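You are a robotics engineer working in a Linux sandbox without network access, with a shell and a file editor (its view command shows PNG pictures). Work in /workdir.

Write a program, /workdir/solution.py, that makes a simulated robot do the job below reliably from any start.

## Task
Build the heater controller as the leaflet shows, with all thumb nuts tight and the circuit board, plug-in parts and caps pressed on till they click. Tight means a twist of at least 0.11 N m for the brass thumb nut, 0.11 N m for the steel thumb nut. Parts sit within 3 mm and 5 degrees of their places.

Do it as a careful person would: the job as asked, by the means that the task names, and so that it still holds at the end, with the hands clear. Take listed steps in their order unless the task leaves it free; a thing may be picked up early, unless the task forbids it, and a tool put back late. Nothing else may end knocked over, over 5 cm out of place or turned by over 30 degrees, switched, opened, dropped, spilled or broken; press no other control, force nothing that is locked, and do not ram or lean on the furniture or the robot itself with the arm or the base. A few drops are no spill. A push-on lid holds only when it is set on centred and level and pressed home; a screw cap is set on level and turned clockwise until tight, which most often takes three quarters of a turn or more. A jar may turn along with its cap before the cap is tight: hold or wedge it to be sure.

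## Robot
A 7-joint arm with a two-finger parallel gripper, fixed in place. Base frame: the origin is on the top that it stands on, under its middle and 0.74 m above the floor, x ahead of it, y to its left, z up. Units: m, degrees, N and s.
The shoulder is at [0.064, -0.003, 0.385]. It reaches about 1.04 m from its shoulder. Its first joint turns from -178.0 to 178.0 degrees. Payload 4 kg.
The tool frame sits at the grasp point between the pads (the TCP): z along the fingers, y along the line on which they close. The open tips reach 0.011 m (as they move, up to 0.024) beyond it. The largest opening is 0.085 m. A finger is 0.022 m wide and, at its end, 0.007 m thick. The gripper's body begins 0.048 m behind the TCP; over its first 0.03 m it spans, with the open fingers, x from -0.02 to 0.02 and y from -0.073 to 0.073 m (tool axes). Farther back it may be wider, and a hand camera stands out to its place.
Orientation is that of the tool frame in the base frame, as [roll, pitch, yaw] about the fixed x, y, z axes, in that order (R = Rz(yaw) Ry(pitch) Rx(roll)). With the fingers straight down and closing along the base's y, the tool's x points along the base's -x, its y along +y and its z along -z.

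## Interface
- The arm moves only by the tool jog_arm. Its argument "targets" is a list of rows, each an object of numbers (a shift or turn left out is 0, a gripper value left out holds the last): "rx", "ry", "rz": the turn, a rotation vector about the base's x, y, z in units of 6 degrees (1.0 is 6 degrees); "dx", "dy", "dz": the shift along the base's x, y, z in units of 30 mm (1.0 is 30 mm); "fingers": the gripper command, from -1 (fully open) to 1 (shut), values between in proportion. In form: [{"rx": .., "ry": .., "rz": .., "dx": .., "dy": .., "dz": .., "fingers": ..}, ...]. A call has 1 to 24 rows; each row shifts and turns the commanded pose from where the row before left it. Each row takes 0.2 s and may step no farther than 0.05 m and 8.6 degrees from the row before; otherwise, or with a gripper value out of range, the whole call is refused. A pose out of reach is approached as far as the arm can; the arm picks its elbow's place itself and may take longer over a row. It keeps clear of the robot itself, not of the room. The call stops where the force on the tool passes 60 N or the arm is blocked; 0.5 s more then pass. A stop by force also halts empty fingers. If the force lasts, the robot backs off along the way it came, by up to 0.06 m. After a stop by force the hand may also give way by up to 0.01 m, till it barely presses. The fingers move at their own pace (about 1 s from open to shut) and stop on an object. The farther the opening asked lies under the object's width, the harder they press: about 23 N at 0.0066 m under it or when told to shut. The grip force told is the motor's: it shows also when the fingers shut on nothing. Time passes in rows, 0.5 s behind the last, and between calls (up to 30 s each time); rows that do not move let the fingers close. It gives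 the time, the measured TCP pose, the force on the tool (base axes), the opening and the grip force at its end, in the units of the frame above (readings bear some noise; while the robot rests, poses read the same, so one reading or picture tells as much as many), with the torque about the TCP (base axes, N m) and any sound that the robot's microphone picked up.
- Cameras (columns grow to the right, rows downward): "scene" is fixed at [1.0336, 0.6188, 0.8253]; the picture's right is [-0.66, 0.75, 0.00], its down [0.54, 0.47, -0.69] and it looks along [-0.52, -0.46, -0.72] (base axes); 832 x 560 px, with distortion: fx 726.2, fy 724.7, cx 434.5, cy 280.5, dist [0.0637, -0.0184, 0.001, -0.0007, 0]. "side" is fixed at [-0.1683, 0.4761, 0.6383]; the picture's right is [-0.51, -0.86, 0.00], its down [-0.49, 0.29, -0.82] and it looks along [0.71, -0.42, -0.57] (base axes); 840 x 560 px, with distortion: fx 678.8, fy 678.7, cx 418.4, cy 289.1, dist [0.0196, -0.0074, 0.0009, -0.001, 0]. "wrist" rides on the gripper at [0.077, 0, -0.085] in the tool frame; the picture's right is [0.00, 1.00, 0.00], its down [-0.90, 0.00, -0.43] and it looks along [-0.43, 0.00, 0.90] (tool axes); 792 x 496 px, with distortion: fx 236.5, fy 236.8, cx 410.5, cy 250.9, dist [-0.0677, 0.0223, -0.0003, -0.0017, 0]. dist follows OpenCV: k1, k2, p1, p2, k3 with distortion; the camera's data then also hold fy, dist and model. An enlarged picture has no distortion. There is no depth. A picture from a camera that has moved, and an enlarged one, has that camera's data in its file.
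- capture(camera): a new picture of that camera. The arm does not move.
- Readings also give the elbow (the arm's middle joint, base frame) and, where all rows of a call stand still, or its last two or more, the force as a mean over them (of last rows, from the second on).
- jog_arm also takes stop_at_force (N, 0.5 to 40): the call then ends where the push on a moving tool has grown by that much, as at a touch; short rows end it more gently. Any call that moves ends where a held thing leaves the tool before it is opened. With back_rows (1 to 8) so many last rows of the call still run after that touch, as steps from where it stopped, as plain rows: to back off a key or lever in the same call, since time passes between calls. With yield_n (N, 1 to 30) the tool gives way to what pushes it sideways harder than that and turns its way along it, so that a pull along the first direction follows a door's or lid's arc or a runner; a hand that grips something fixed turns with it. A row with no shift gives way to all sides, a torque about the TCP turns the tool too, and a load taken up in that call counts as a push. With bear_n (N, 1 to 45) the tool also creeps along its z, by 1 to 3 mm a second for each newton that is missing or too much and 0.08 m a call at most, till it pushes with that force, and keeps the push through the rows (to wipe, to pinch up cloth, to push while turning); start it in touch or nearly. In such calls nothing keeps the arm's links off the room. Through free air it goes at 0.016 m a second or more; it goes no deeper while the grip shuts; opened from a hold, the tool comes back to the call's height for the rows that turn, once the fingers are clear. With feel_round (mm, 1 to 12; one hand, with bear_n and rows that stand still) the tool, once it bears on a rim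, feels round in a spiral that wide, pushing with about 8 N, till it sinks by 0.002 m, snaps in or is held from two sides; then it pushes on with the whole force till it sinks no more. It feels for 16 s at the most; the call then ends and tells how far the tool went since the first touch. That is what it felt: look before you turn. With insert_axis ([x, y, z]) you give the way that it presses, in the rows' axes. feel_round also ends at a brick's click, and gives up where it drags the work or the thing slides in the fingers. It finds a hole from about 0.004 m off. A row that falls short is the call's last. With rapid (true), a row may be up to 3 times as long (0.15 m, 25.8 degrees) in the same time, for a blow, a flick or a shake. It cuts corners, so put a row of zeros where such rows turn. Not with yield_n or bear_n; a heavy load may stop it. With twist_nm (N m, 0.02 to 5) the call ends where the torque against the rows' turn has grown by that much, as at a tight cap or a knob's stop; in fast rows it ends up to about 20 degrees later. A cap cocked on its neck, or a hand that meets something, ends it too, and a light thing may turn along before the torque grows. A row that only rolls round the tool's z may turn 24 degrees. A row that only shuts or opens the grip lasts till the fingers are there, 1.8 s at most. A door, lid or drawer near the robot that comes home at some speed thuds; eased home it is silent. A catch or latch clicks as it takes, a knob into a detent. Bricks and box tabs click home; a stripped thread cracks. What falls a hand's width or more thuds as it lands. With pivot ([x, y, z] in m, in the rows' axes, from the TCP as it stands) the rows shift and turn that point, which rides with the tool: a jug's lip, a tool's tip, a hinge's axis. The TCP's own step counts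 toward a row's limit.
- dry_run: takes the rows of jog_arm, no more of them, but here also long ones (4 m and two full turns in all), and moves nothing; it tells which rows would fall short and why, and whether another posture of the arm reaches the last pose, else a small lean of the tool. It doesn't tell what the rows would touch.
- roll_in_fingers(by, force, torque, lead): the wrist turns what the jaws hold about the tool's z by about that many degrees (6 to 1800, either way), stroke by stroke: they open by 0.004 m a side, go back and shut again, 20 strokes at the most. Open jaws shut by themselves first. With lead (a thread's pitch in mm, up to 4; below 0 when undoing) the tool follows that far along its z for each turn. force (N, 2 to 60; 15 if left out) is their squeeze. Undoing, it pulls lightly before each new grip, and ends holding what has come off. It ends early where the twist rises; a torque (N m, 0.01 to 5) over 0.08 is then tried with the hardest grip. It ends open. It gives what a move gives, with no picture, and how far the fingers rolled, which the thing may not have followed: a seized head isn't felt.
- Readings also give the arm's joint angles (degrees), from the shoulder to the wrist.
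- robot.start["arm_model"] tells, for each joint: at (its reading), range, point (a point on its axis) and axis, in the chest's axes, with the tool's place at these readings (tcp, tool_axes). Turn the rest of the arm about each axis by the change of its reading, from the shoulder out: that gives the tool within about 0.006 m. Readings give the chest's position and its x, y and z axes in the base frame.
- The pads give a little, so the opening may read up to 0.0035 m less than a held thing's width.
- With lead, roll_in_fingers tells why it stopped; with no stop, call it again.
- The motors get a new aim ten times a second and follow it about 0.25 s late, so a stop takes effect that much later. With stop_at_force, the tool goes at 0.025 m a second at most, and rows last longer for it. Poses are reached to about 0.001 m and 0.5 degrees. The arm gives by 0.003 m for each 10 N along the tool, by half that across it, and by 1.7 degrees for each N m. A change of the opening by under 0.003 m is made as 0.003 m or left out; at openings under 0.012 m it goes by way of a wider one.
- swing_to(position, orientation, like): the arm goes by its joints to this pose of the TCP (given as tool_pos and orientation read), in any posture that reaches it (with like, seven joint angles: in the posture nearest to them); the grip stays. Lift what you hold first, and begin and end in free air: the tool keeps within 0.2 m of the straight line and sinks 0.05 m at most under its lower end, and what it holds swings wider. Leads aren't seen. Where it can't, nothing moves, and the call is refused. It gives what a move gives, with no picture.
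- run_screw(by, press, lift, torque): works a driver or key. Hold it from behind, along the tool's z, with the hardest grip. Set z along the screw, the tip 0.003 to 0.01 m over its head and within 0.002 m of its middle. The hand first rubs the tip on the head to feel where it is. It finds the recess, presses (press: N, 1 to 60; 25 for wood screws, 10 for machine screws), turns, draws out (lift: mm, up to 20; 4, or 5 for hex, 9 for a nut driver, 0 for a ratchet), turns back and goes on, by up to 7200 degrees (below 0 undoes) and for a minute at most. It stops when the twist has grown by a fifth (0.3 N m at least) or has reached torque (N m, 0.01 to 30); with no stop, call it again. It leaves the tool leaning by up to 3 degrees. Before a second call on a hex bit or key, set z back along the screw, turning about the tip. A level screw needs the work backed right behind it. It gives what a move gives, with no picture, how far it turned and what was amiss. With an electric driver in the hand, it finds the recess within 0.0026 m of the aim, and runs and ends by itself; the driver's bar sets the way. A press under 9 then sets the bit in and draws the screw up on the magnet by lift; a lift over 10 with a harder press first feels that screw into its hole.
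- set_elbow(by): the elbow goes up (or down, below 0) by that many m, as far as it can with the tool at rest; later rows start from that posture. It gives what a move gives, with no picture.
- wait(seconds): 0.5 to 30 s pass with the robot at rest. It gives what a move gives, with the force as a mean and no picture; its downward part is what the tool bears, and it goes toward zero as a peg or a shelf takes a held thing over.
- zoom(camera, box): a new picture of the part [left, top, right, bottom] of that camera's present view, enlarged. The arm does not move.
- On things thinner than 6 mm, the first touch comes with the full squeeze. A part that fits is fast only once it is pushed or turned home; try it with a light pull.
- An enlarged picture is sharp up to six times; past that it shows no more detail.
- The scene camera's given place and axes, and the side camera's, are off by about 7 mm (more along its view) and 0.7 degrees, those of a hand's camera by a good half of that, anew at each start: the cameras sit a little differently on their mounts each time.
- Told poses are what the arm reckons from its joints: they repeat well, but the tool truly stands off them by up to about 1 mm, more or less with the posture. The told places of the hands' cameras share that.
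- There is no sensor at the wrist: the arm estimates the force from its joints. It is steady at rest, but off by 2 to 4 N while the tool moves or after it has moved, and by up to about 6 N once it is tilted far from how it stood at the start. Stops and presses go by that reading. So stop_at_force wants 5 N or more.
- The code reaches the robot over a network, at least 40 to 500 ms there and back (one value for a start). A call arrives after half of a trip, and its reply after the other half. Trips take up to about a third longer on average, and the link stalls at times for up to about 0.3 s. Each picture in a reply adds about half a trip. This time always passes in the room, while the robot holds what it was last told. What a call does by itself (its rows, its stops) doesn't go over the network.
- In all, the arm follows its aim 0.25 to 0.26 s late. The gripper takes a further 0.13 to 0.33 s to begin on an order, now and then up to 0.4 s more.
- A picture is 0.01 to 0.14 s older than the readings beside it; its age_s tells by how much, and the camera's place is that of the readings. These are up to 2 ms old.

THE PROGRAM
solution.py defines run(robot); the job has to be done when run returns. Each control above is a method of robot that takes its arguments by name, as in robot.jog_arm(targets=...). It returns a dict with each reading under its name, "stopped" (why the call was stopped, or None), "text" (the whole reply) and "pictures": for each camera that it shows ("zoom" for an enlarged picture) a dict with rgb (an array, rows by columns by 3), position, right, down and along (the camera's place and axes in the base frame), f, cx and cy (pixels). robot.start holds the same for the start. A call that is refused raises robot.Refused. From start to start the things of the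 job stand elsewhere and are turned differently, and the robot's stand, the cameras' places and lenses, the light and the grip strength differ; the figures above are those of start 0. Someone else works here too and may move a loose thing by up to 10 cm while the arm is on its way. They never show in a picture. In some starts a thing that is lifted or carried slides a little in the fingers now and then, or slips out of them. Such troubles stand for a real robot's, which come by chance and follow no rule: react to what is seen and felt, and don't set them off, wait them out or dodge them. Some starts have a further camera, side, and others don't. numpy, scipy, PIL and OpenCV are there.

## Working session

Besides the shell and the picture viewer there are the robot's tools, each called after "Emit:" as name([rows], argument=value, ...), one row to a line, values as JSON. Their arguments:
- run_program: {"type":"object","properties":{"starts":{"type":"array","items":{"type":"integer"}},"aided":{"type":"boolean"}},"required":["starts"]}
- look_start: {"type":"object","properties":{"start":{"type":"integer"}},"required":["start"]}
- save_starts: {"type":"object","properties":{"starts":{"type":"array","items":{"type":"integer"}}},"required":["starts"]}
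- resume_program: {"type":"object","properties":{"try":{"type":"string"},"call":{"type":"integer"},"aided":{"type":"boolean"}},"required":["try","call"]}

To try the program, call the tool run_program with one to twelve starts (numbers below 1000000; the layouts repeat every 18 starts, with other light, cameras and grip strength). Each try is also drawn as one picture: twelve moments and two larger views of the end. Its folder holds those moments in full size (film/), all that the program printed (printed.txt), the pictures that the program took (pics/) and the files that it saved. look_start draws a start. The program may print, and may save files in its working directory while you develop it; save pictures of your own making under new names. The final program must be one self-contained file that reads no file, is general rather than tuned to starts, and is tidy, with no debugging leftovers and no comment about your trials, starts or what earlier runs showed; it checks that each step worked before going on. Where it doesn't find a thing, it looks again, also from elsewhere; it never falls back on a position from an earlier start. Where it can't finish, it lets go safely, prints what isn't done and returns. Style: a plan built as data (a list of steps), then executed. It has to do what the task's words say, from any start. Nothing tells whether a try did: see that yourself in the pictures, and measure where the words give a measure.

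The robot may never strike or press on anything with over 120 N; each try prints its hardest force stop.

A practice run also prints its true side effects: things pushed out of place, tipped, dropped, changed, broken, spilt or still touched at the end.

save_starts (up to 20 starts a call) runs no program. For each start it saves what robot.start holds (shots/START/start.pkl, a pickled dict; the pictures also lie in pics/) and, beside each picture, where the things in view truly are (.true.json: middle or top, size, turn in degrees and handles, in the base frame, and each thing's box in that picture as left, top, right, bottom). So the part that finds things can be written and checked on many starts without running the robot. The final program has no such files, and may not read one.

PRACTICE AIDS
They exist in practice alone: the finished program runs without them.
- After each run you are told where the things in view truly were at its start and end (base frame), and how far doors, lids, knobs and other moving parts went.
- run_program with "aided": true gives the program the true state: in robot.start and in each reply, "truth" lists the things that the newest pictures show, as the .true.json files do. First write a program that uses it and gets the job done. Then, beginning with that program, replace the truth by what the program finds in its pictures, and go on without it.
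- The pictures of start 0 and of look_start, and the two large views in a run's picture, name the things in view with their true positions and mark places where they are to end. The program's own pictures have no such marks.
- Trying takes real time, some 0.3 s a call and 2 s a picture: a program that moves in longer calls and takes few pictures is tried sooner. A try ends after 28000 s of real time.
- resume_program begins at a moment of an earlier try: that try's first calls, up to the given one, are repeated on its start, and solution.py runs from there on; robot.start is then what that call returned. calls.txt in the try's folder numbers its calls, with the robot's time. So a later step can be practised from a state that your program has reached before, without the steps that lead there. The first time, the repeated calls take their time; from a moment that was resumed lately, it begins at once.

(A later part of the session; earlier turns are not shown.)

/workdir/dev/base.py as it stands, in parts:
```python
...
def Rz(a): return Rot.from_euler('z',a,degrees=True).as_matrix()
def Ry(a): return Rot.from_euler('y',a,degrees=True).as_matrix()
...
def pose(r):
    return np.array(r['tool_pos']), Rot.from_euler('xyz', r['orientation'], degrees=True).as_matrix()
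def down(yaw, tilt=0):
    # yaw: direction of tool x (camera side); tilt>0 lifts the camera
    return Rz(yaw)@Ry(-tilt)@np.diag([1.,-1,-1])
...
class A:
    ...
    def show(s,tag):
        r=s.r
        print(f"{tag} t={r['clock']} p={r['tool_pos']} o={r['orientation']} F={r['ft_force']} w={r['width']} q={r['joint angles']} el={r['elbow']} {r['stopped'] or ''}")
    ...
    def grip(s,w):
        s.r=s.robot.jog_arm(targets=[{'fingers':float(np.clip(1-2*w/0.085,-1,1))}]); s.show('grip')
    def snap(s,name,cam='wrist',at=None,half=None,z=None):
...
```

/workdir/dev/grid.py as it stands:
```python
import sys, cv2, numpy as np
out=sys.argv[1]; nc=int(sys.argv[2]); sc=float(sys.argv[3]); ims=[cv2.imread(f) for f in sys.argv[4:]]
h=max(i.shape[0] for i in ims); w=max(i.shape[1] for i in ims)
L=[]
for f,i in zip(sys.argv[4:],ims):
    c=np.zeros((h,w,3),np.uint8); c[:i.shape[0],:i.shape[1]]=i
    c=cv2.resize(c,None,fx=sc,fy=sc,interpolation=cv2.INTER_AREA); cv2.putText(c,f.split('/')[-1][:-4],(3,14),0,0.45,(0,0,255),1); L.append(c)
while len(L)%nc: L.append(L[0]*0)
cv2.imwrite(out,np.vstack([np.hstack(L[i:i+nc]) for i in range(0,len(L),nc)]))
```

View /workdir/dev/t.png

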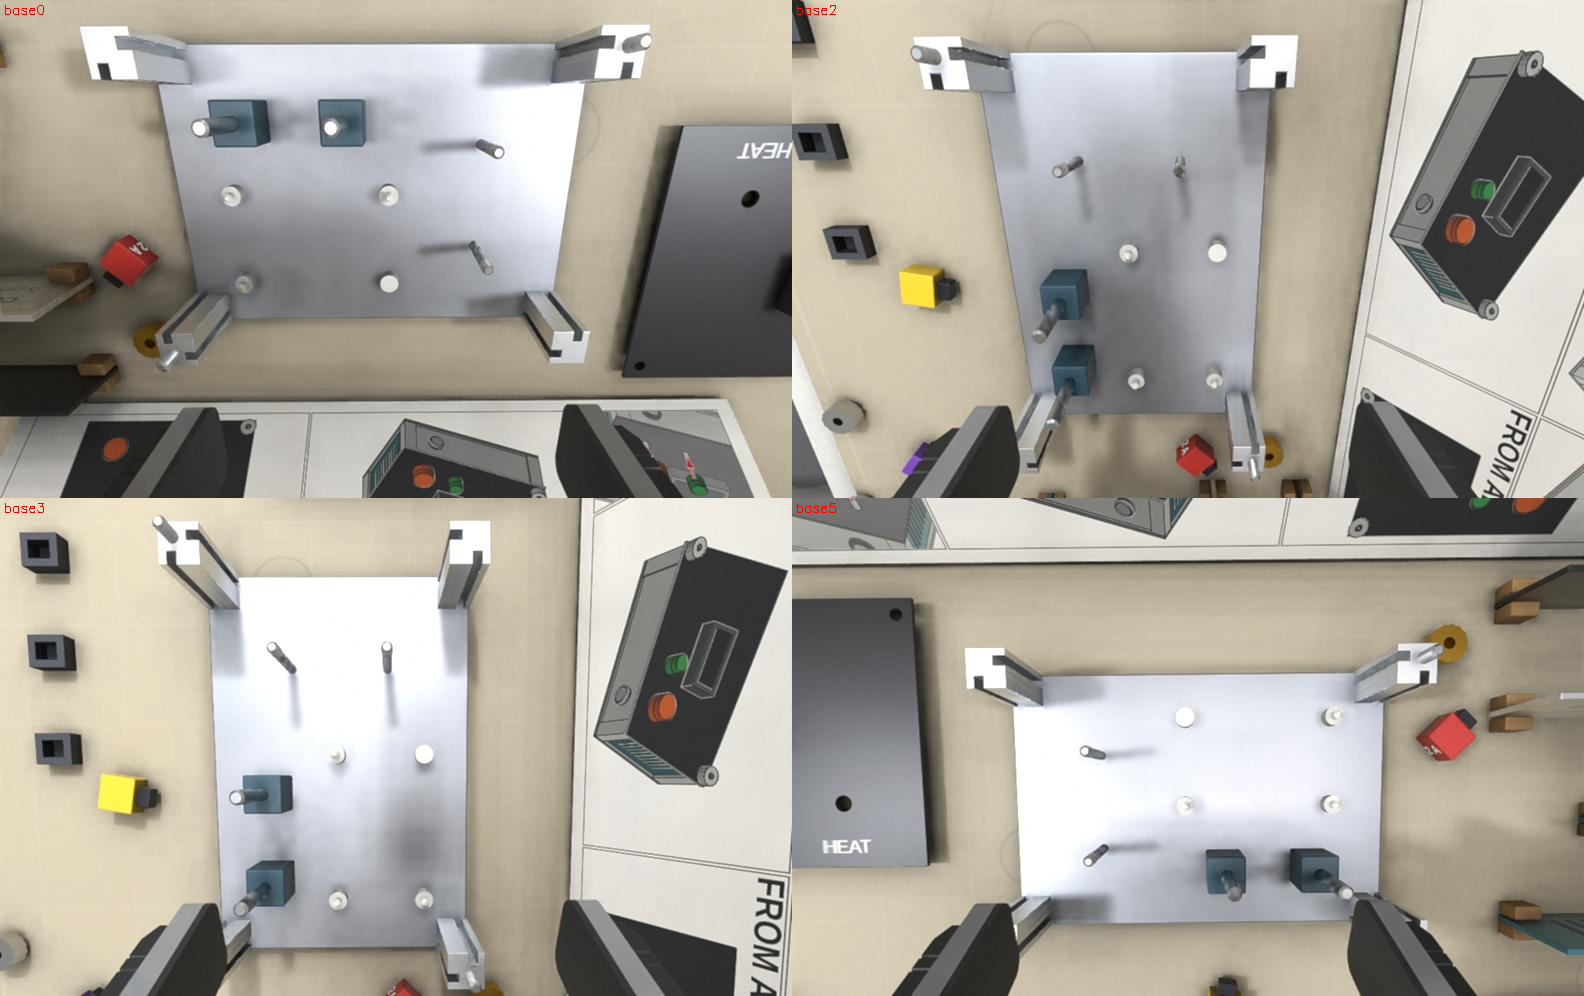

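View /workdir/dev/t2.png

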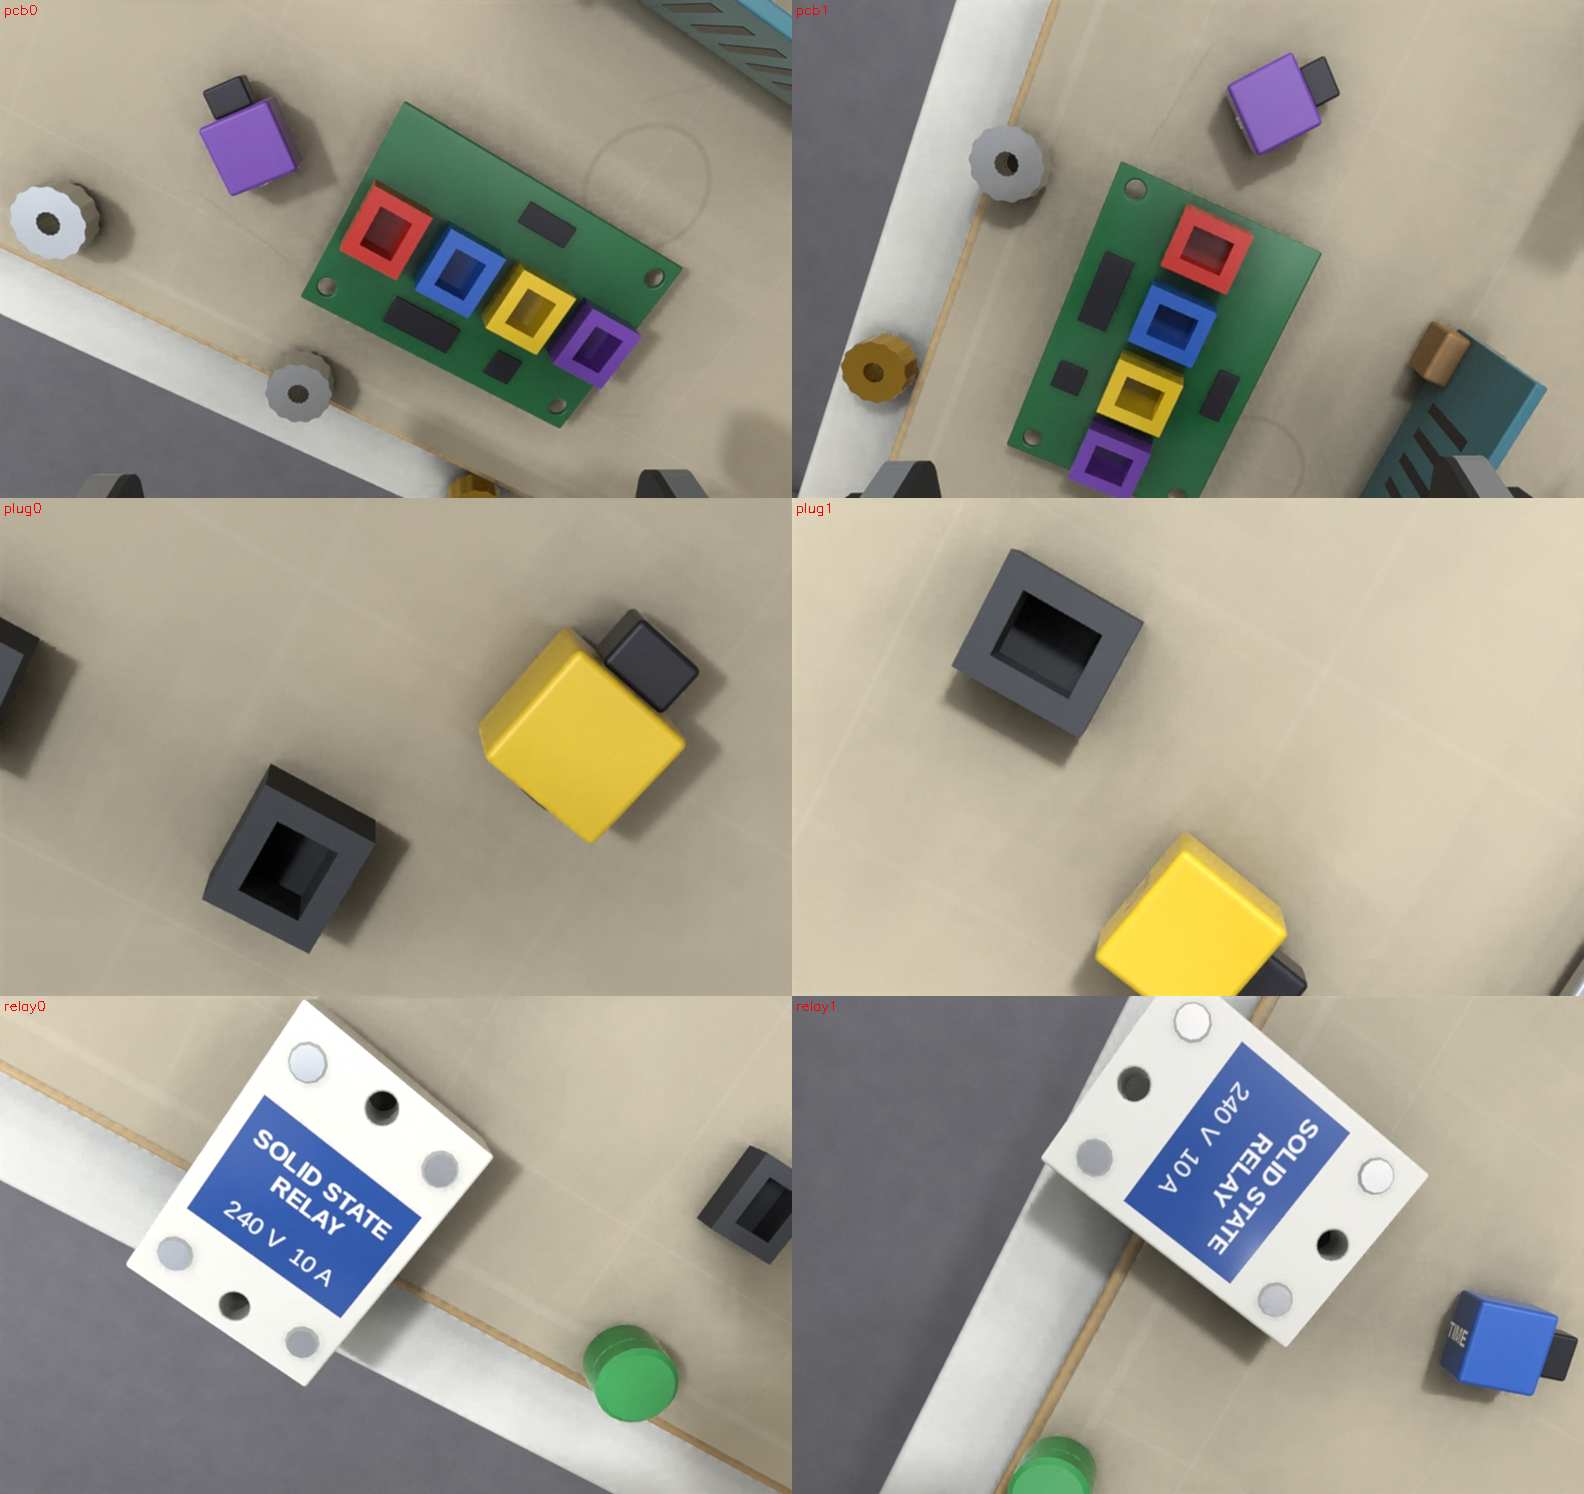

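```bash
cd /workdir; cat > dev/kin.py <<'EOF'
class Kin:
    def __init__(s, start):
        m=start['arm_model']; C=np.array(start['chest axes']).T; o=np.array(start['chest position'])
        s.at=np.radians(m['at']); s.lim=np.radians(m['range'])
        s.pt=np.array(m['point'])@C.T+o; s.ax=np.array(m['axis'])@C.T; s.ax/=np.linalg.norm(s.ax,axis=1)[:,None]
        s.p=C@m['tcp']+o; s.R=Rot.from_matrix(C@np.array(m['tool_axes']).T).as_matrix()
        s.S=np.array([s.pt[0,0],s.pt[0,1],s.pt[1,2]])
        s.L1,s.L2,s.L3=np.linalg.norm(s.pt[3]-s.pt[1]),np.linalg.norm(s.pt[5]-s.pt[3]),np.linalg.norm(s.p-s.pt[5])
    def fk(s,q):
        Rs=Rot.from_rotvec(s.ax*(q-s.at)[:,None]).as_matrix()
        R=np.eye(3); t=np.zeros(3); P=[];A=[]
        for i in range(7):
            P.append(R@s.pt[i]+t); A.append(R@s.ax[i])
            R=R@Rs[i]; t=P[-1]-R@s.pt[i]
        return R@s.p+t, R@s.R, np.array(P), np.array(A)
    def ik(s,p,R,sw=0.,flip=False):
        v=p-s.L3*R[:,2]-s.S; d=np.linalg.norm(v)
        c=(d*d-s.L1**2-s.L2**2)/(2*s.L1*s.L2)
        if abs(c)>1: return None
        q4=np.arccos(c); n=v/d; up=np.array([0,0,1.])-n[2]*n; up/=np.linalg.norm(up)
        up=np.cos(sw)*up+np.sin(sw)*np.cross(n,up)
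        a=(s.L1+s.L2*c)/d; e=a*n+np.sqrt(1-a*a)*up
        y=np.cross(up,n); M=np.column_stack([np.cross(y,e),y,e])
        q1,q2,q3=Rot.from_matrix(M).as_euler('ZYZ')
        q5,q6,q7=Rot.from_matrix((M@Ry(np.degrees(q4))).T@R@Rz(180)).as_euler('ZYZ')
        q=np.array([q1,q2,-q3,q4,-q5,q6,-q7])
        if flip: q[4]+=np.pi; q[6]+=np.pi; q[5]*=-1
        for _ in range(30):
            pp,RR,P,A=s.fk(q); e=np.r_[p-pp,0.3*Rot.from_matrix(R@RR.T).as_rotvec()]
            if np.linalg.norm(e)<1e-4: break
            J=np.vstack([np.cross(A,pp-P).T,0.3*A.T])
            q=q+J.T@np.linalg.solve(J@J.T+1e-5*np.eye(6),e)
        else: return None
        q=(q+np.pi)%(2*np.pi)-np.pi
        return q
    def best(s,p,R,q0=None):
        out=[]
        for sw in (0,-20,20,-40,40):
            for fl in (False,True):
                q=s.ik(np.array(p,float),R,np.radians(sw),fl)
                if q is None: continue
                m=np.degrees(np.minimum(q-s.lim[:,0],s.lim[:,1]-q).min())
                if m<2: continue
                out.append((abs(sw)+0.2*abs(np.degrees(q[4]))+2*max(0,20-m)+2*max(0,15-abs(np.degrees(q[5]))),q))
        return min(out,key=lambda x:x[0])[1] if out else None
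def swing(s,p,R):
    if not hasattr(s,'k'): s.k=Kin(s.robot.start)
    q=s.k.best(p,R)
    if q is None: print('noik',p); return False
    try:
        s.r=s.robot.swing_to(position=[float(x) for x in p],orientation=[float(x) for x in Rot.from_matrix(R).as_euler('xyz',degrees=True)],like=[float(x) for x in np.degrees(q)])
    except s.robot.Refused as e:
        print('refused',e,p); return False
    s.show('swing %s %s'%(np.round(p,4),np.round(np.degrees(q),1))); return True
A.swing=swing
def view(s,name,at,yaw,tilt,dist,half,zup=0.2):
    R=down(yaw,tilt); al=R@[-0.4307,0,0.9026]; dn=R@[-0.9026,0,-0.4307]
    c=np.array(at)-dist*(al-0.15*dn); p=c-R@[0.077,0,-0.085]
    if not s.swing(p,R): return
    s.r=s.robot.wait(seconds=0.5)
    s.snap(name,at=at,half=half)
A.view=view
import builtins
LOG=open('log.txt','w')
def print(*a): builtins.print(*a,file=LOG,flush=True)
EOF
cat dev/base.py dev/kin.py > solution.py; cat >> solution.py <<'EOF'
def run(robot):
    a=A(robot)
    a.swing([0.5,0.15,0.25],down(0))
    for w in (0.085,0.06,0.04,0.018,0.0):
        a.grip(w); a.r=robot.wait(seconds=0.5)
        a.snap(f'f{int(w*1000)}')
        pic=robot.zoom(camera='wrist',box=[250,240,570,440])['pictures']['zoom']; pic=dict(pic); pic['tool']=pose(a.r); pic['width']=a.r['width']
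        pickle.dump(pic,open(f'fz{int(w*1000)}.pkl','wb')); cv2.imwrite(f'fz{int(w*1000)}.png',pic['rgb'][:,:,::-1])
        a.snap(f'fs{int(w*1000)}','side',[0.5,0.15,0.28],0.07)
    a.grip(0.085)
    B=[0.53,-0.035,0.03]
    for i,(yaw,t,dist) in enumerate([(135,0,0.21),(90,0,0.2),(45,0,0.21),(0,0,0.21),(0,-20,0.21),(-45,0,0.21),(-90,20,0.21),(-135,10,0.21),(-90,-15,0.21),(-90,0,0.3),(90,25,0.22)]):
        a.view(f'base{i}',B,yaw,t,dist,0.095)
    for nm,at,half,vs in [('hold',[0.58,0.135,0.02],0.07,[(90,0),(0,-10),(-90,0)]),('pcb',[0.322,0.13,0.025],0.055,[(120,0),(30,-15),(-70,0),(-70,-30)]),('pan',[0.287,0.0,0.04],0.12,[(100,0),(0,-25),(-90,-10)]),('lid',[0.75,-0.045,0.025],0.11,[(0,20),(70,10),(-70,10),(30,30)]),('sink',[0.882,0.109,0.02],0.05,[(0,45),(30,45),(-30,50)]),('relay',[0.759,0.179,0.02],0.045,[(0,10),(90,0),(-60,10)])]:
        for i,(yaw,t) in enumerate(vs):
            a.view(f'{nm}{i}',at,yaw,t,0.24 if nm in('pan','lid') else 0.19,half)
    a.swing([0.33,0.1,0.2],down(150,0)); a.snap('stand')
    a.swing([0.33,0.2,0.2],down(40,-15)); a.snap('stand2')
    a.swing([0.5,0.2,0.3],down(-90,0)); a.snap('all')
    a.swing([0.5,0.2,0.3],down(90,0)); a.snap('all2')
EOF
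```

```text
(no output)
```

Emit:
run_program(starts=[0])

```text
start 0: the program ran to its end; ended at 268 s after 128 calls; force stops 0; side effects: none; picture: runs/005_start0/film.png
truly, at the start (base frame, m): gold heat sink middle [0.882, 0.109, 0.017], turned -100.0 degrees; white relay middle [0.759, 0.179, 0.021], turned 172.0 degrees; silver socket panel middle [0.287, -0.051, 0.036], turned -180.0 degrees; black mains panel middle [0.287, -0.109, 0.036], turned -180.0 degrees; teal vent panel middle [0.307, 0.056, 0.036], turned -180.0 degrees; teal vent panel middle [0.267, 0.003, 0.036], turned -180.0 degrees; black controller lid middle [0.76, -0.045, 0.027], turned -180.0 degrees; brass thumb nut middle [0.398, -0.087, 0.017], turned -86.0 degrees; brass thumb nut middle [0.281, 0.201, 0.006], turned 33.0 degrees; green circuit board middle [0.322, 0.13, 0.024], turned -180.0 degrees; red fuse middle [0.393, -0.044, 0.018], turned -136.0 degrees; blue timer module middle [0.756, 0.107, 0.018], turned -72.0 degrees; yellow capacitor middle [0.509, 0.099, 0.018], turned -100.0 degrees; purple sensor module middle [0.394, 0.127, 0.018], turned -38.0 degrees; steel thumb nut middle [0.427, 0.17, 0.017], turned 115.0 degrees; steel thumb nut middle [0.352, 0.183, 0.017], turned 116.0 degrees
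truly, at the end (base frame, m): gold heat sink middle [0.882, 0.109, 0.017], turned -100.0 degrees; white relay middle [0.759, 0.179, 0.021], turned 172.0 degrees; silver socket panel middle [0.287, -0.051, 0.036], turned -180.0 degrees; black mains panel middle [0.287, -0.109, 0.036], turned -180.0 degrees; teal vent panel middle [0.307, 0.056, 0.036], turned -180.0 degrees; teal vent panel middle [0.267, 0.003, 0.036], turned -180.0 degrees; black controller lid middle [0.76, -0.045, 0.027], turned -180.0 degrees; brass thumb nut middle [0.398, -0.087, 0.017], turned -86.0 degrees; brass thumb nut middle [0.281, 0.201, 0.006], turned 33.0 degrees; green circuit board middle [0.322, 0.13, 0.024], turned -180.0 degrees; red fuse middle [0.393, -0.044, 0.018], turned -136.0 degrees; blue timer module middle [0.756, 0.107, 0.018], turned -72.0 degrees; yellow capacitor middle [0.509, 0.099, 0.018], turned -100.0 degrees; purple sensor module middle [0.394, 0.127, 0.018], turned -38.0 degrees; steel thumb nut middle [0.427, 0.17, 0.017], turned 115.0 degrees; steel thumb nut middle [0.352, 0.183, 0.017], turned 116.0 degrees
```

```bash
cd /workdir; d=$(ls -d runs/* | tail -1); echo $d; cat $d/log.txt | sed 's/F=.*w=/w=/; s/el=.*//' | cut -c1-230 | grep -v grip | awk 'NR<14 || /noik|refused/'; python3 dev/grid.py dev/t.png 2 1 $d/fz{85,18}.png $d/fs{85,18}.png
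```

```text
runs/005_start0
swing [0.5  0.15 0.25] [ 18.7  30.4   0.   96.3  -0.   53.2 -18.7] t=7.8 p=[0.5004, 0.1496, 0.25] o=[-179.8, 0.1, 0.1] w=0.0851 q=[18.5, 30.5, 0.1, 96.3, -0.3, 53.3, -18.2] 
swing [ 0.5406 -0.0456  0.1481] [ -5.6  41.8  -0.   98.1   0.   40.  140.6] t=33.5 p=[0.5405, -0.0452, 0.148] o=[-180.0, -0.2, 135.0] w=0.0851 q=[-7.1, 42.0, -2.3, 97.9, 2.2, 40.3, 138.6] 
swing [ 0.53   -0.0529  0.1384] [ -6.6  42.   -0.  100.5   0.   37.5  96.6] t=37.8 p=[0.5298, -0.0531, 0.1382] o=[-179.9, -0.1, 90.1] w=0.0851 q=[-7.6, 42.1, -1.4, 100.4, 1.3, 37.6, 95.7] 
swing [ 0.5194 -0.0456  0.1481] [ -5.8  40.   -0.  102.5   0.   37.5  50.8] t=42.1 p=[0.5191, -0.0454, 0.1482] o=[-179.9, -0.2, 45.1] w=0.0851 q=[-5.6, 40.0, 0.6, 102.6, -0.9, 37.4, 51.8] 
swing [ 0.515  -0.035   0.1481] [ -4.6  39.6  -0.  103.6   0.   36.8   4.6] t=46.6 p=[0.5155, -0.0348, 0.1485] o=[-179.7, 0.0, 0.2] w=0.0851 q=[-4.2, 39.5, 0.7, 103.5, -1.2, 37.0, 6.0] 
swing [ 0.5563 -0.035   0.1461] [-3.4 55.9  0.  69.9  1.2 74.2  2.9] t=50.6 p=[0.5561, -0.0353, 0.1462] o=[-179.9, 20.1, -0.1] w=0.0851 q=[-3.1, 55.9, 0.8, 69.8, 0.6, 74.3, 3.3] 
swing [ 0.5194 -0.0244  0.1481] [ -3.2  39.9  -0.  102.8   0.   37.3 -41.8] t=55.0 p=[0.5195, -0.0246, 0.1483] o=[180.0, 0.0, -44.9] w=0.0851 q=[-2.8, 39.8, 0.7, 102.9, -0.8, 37.2, -41.0] 
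swing [0.53   0.0195 0.1359] [  14.8   45.5    0.    98.1   27.8   45.2 -126. ] t=61.3 p=[0.5301, 0.02, 0.1356] o=[179.8, -20.1, -90.0] w=0.0851 q=[16.6, 45.6, 2.7, 97.9, 25.1, 44.8, -123.8] 
swing [ 0.5549 -0.0101  0.1437] [   2.8   47.5    0.    87.1    8.4   53.1 -143.3] t=64.4 p=[0.5547, -0.0107, 0.1433] o=[-179.9, -9.9, -135.2] w=0.0851 q=[3.4, 47.3, 1.1, 87.5, 7.4, 52.7, -142.7] 
swing [ 0.53   -0.0511  0.148 ] [-15.8  43.4   0.   97.3 -20.5  45.3 -59. ] t=70.8 p=[0.5299, -0.0509, 0.1479] o=[-179.9, 15.1, -90.1] w=0.0851 q=[-16.1, 43.4, -0.4, 97.5, -20.5, 45.0, -59.0] 
swing [ 0.53   -0.0466  0.2352] [ -5.8  32.5   0.   95.9  -0.   51.6 -84.2] t=74.2 p=[0.5302, -0.0465, 0.2352] o=[179.9, 0.2, -90.0] w=0.0851 q=[-4.6, 32.5, 2.0, 95.8, -1.6, 51.9, -82.7] 
swing [ 0.53   -0.0999  0.1407] [-26.3  49.2   0.   90.1 -27.4  55.6 134.9] t=87.2 p=[0.5299, -0.0998, 0.1408] o=[-179.9, -25.2, 89.8] w=0.0851 q=[-26.6, 49.3, -0.4, 90.0, -27.2, 55.7, 134.6] 
swing [0.58   0.1141 0.1188] [12.2 49.3 -0.  87.9  0.  42.7 77.8] t=92.2 p=[0.5798, 0.1143, 0.1188] o=[-179.9, 0.0, 89.9] w=0.0851 q=[13.1, 49.3, 1.5, 87.9, -1.6, 42.9, 78.9] 
```

View /workdir/dev/t.png

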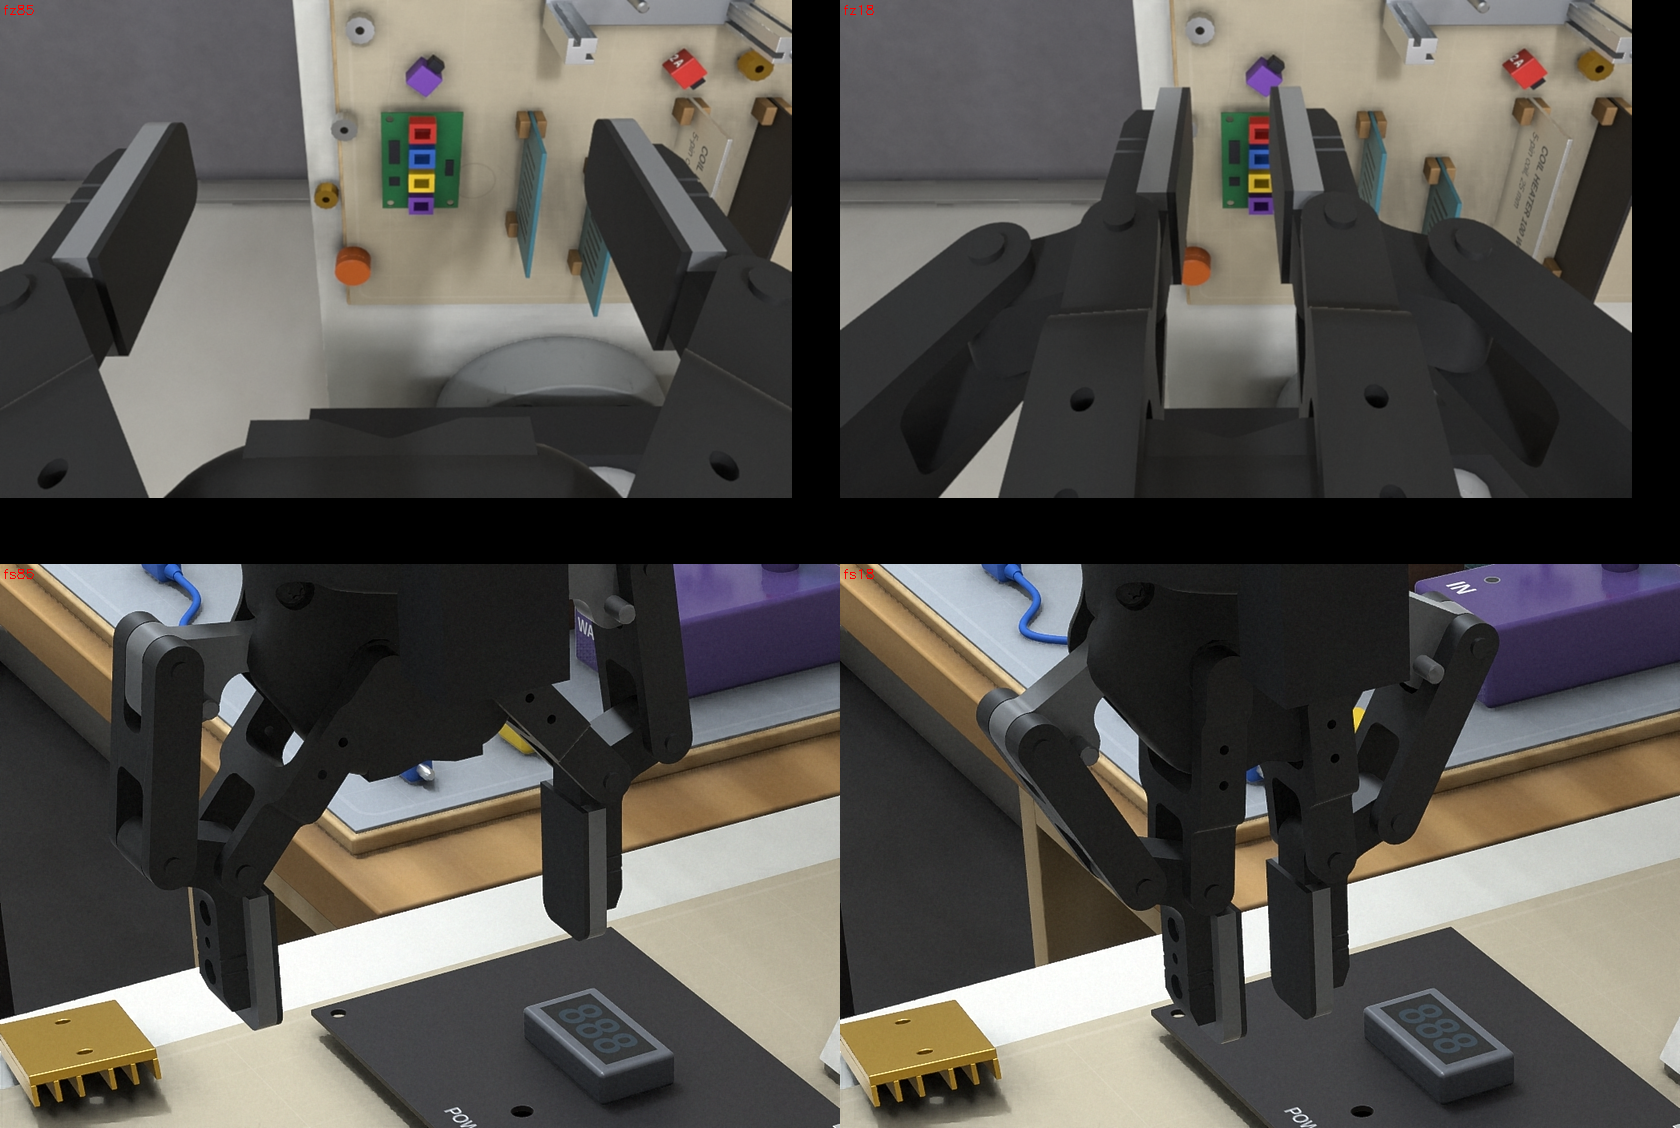

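```bash
cd /workdir; d=runs/005_start0; python3 dev/grid.py dev/t.png 2 1 $d/pan{0,1,2}.png $d/lid{0,1}.png $d/sink0.png; python3 dev/grid.py dev/t2.png 2 1 $d/{stand,stand2,all,all2}.png
```

```text
(no output)
```

View /workdir/dev/t.png

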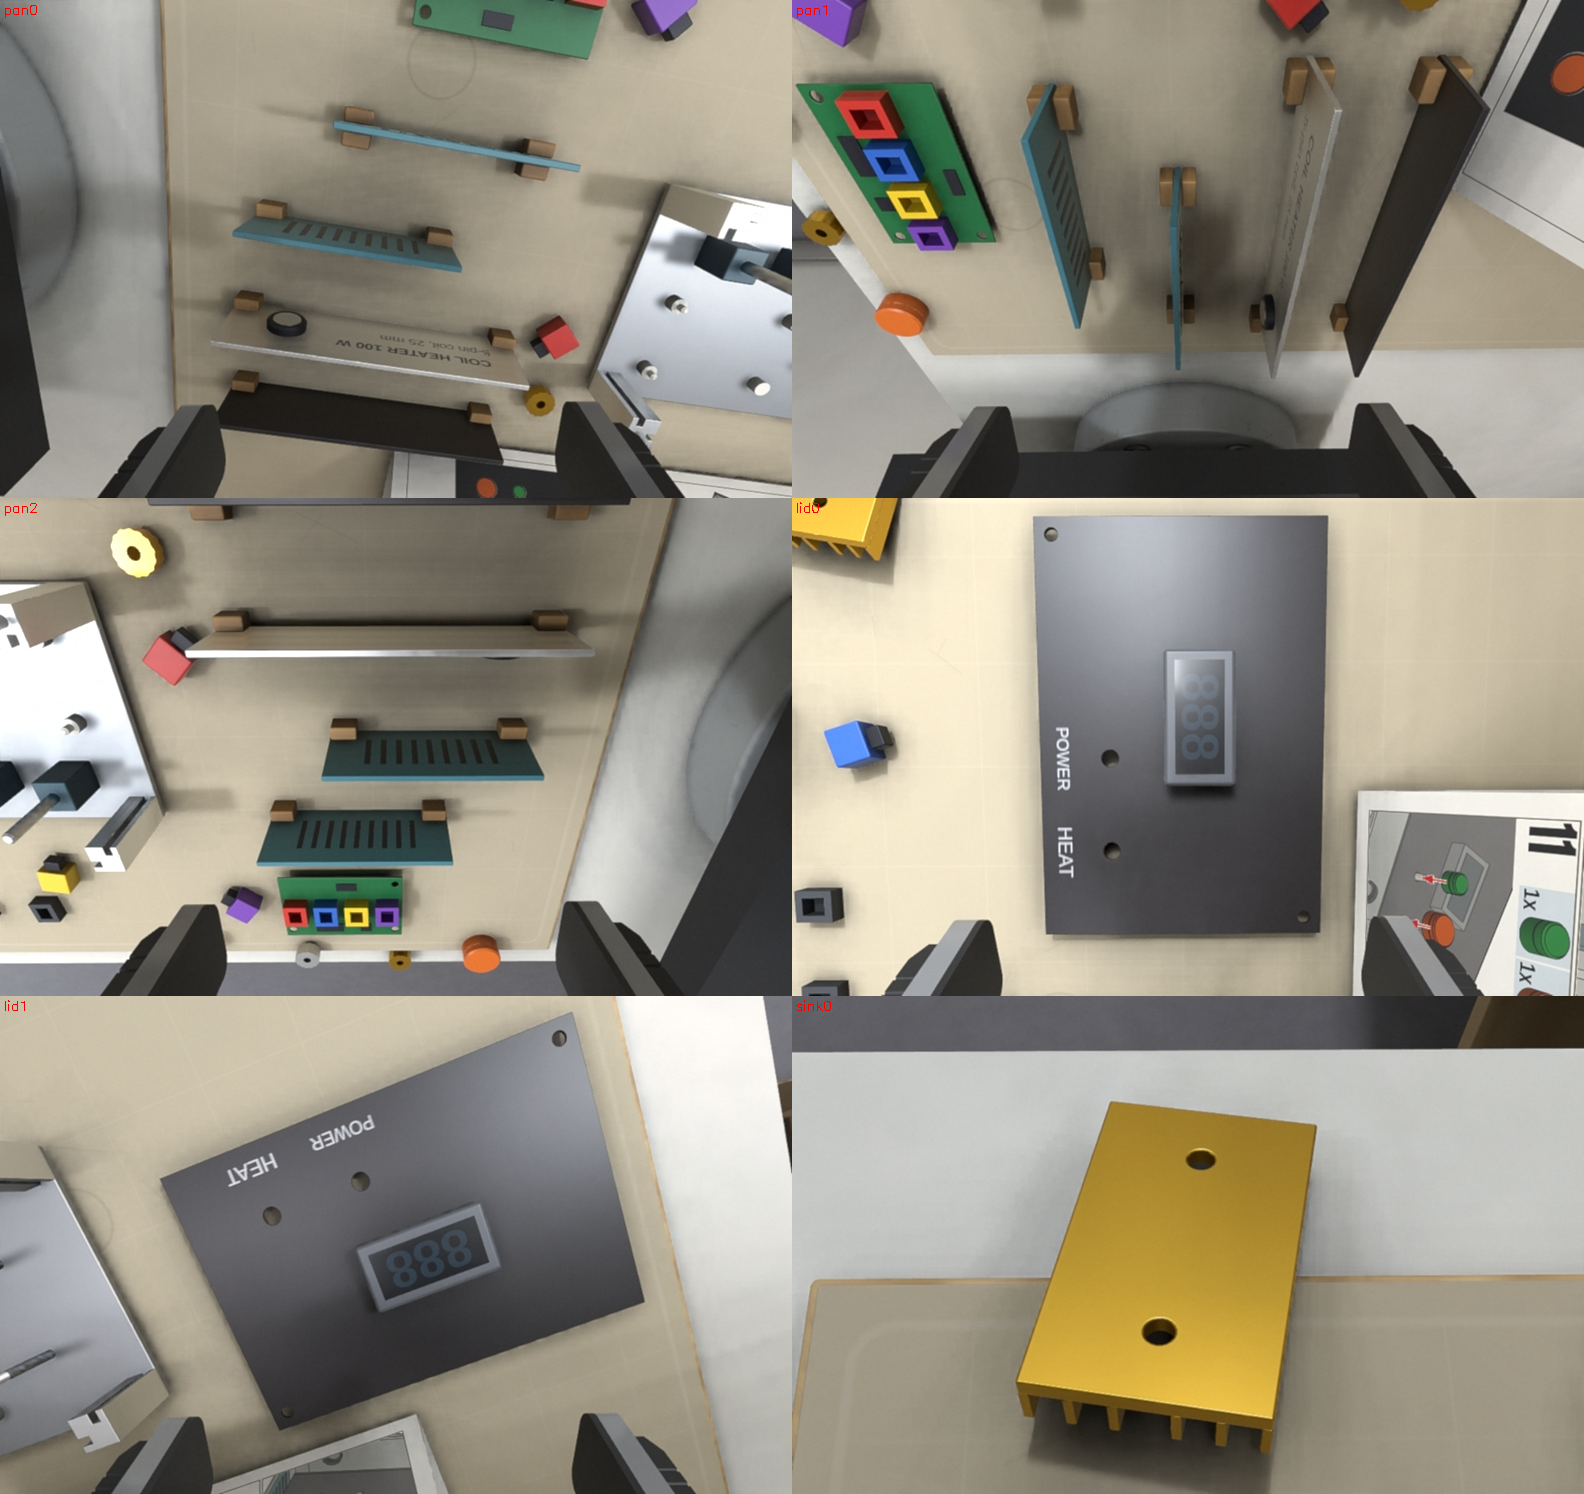

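View /workdir/dev/t2.png

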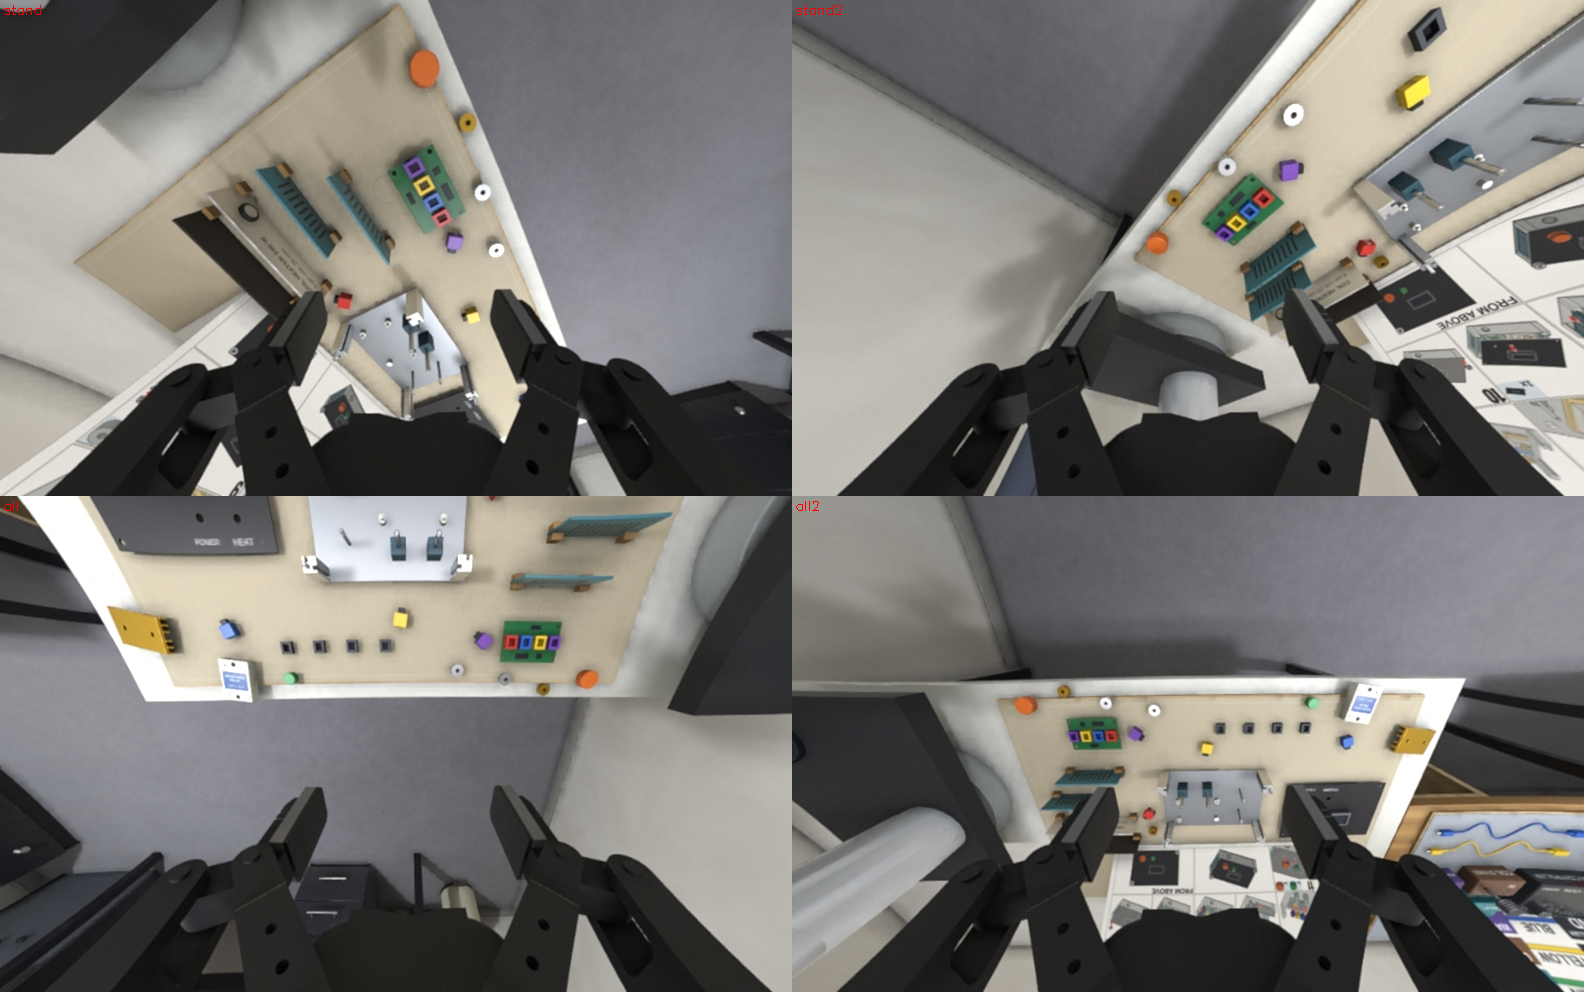

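```bash
cd /workdir
cat > dev/tri.py <<'EOF'
import pickle, numpy as np
from scipy.optimize import least_squares
from scipy.spatial.transform import Rotation as Rot
def L(f): return pickle.load(open(f+'.pkl','rb'))
o={'runs/004_start0/base0':dict(sh=(200,127),sp=(330,127),s1=(496,151),s2=(487,266),fl=(389,282),p1=(229,196),p2=(389,196),p3=(240,288),cA=(80,26),cB=(649,24),cC=(586,362),ns=(644,41),bA=(159,83),bC=(555,291),hole=(750,198)),
'runs/004_start0/base3':dict(sh=(241,410),sp=(236,299),s1=(273,150),s2=(386,149),fl=(424,256),p1=(336,404),p2=(335,257),p3=(425,404),cB=(158,23),cC=(490,22),ns=(158,23),bC=(468,110)),
'runs/004_start0/base5':dict(sh=(555,395),sp=(442,395),s1=(297,363),s2=(293,253),fl=(393,219),p1=(543,306),p2=(393,307),p3=(545,217),cC=(173,150),cD=(645,145),hole=(51,305),bC=(221,209)),
'runs/004_start0/base2':dict(sh=(261,422),sp=(247,335),s1=(266,172),s2=(388,171),fl=(425,252),p1=(343,384),p2=(336,255),p3=(423,383),cB=(128,37),cC=(506,35),ns=(127,53),bC=(477,90))}
del o['runs/004_start0/base3']['cB']
names=[n for n in {k for v in o.values() for k in v} if sum(n in v for v in o.values())>1]
V={f:L(f) for f in o}
def res(x):
    r=[]
    for f,v in o.items():
        c=V[f]; R=np.column_stack([c['right'],c['down'],c['along']]); p=c['position']+R@x[:3]; R=R@Rot.from_rotvec(x[3:6]).as_matrix()
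        for k,uv in v.items():
            if k in names:
                i=names.index(k); q=R.T@(x[6+3*i:9+3*i]-p); r+=[c['f']*q[0]/q[2]+c['cx']-uv[0],c['f']*q[1]/q[2]+c['cy']-uv[1]]
    return np.r_[r,x[:3]/0.004,x[3:6]/0.007]
s=least_squares(res,np.r_[np.zeros(6),np.tile([0.53,-0.03,0.03],len(names))],loss='soft_l1')
print(s.x[:6],np.abs(s.fun).mean())
for i,n in sorted(enumerate(names),key=lambda a:a[1]): print(n,np.round(s.x[6+3*i:9+3*i]*1000,1))
import glob
X=[]
for f in glob.glob('runs/005_start0/*.pkl'):
    c=L(f[:-4])
    if '/fs' in f: continue
    p,R=c['tool']; X.append(np.r_[R.T@(c['position']-p),R.T@c['along'],R.T@c['right']])
print(np.mean(X,0).round(5),np.std(X,0).round(5))
EOF
python3 dev/tri.py
```

```text
[0.00105528 0.00250034 0.00028524 0.00929985 0.00272787 0.0009342 ] 1.648050487428862
bC [619.3 -78.3 -30.7]
cB [616.4  55.6  65.6]
cC [616.7 -73.   69.1]
fl [529.2 -51.2  24.8]
hole [703.7  -9.3  21.2]
ns [610.   49.4  80.2]
p1 [455.3  -7.6  29.5]
p2 [529.   -7.5  29.2]
p3 [455.3 -51.8  29.8]
s1 [571.2  14.8  58.1]
s2 [571.9 -32.8  57.2]
sh [465.8  24.   79.4]
sp [509.8  24.1  80. ]
[ 7.6820e-02 -1.4000e-04 -8.4660e-02 -4.2998e-01 -2.1000e-04  9.0283e-01
  8.0000e-04  1.0000e+00  6.2000e-04] [1.8e-04 1.8e-04 1.9e-04 8.6e-04 8.5e-04 4.1e-04 5.4e-04 3.0e-05 8.9e-04]
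```

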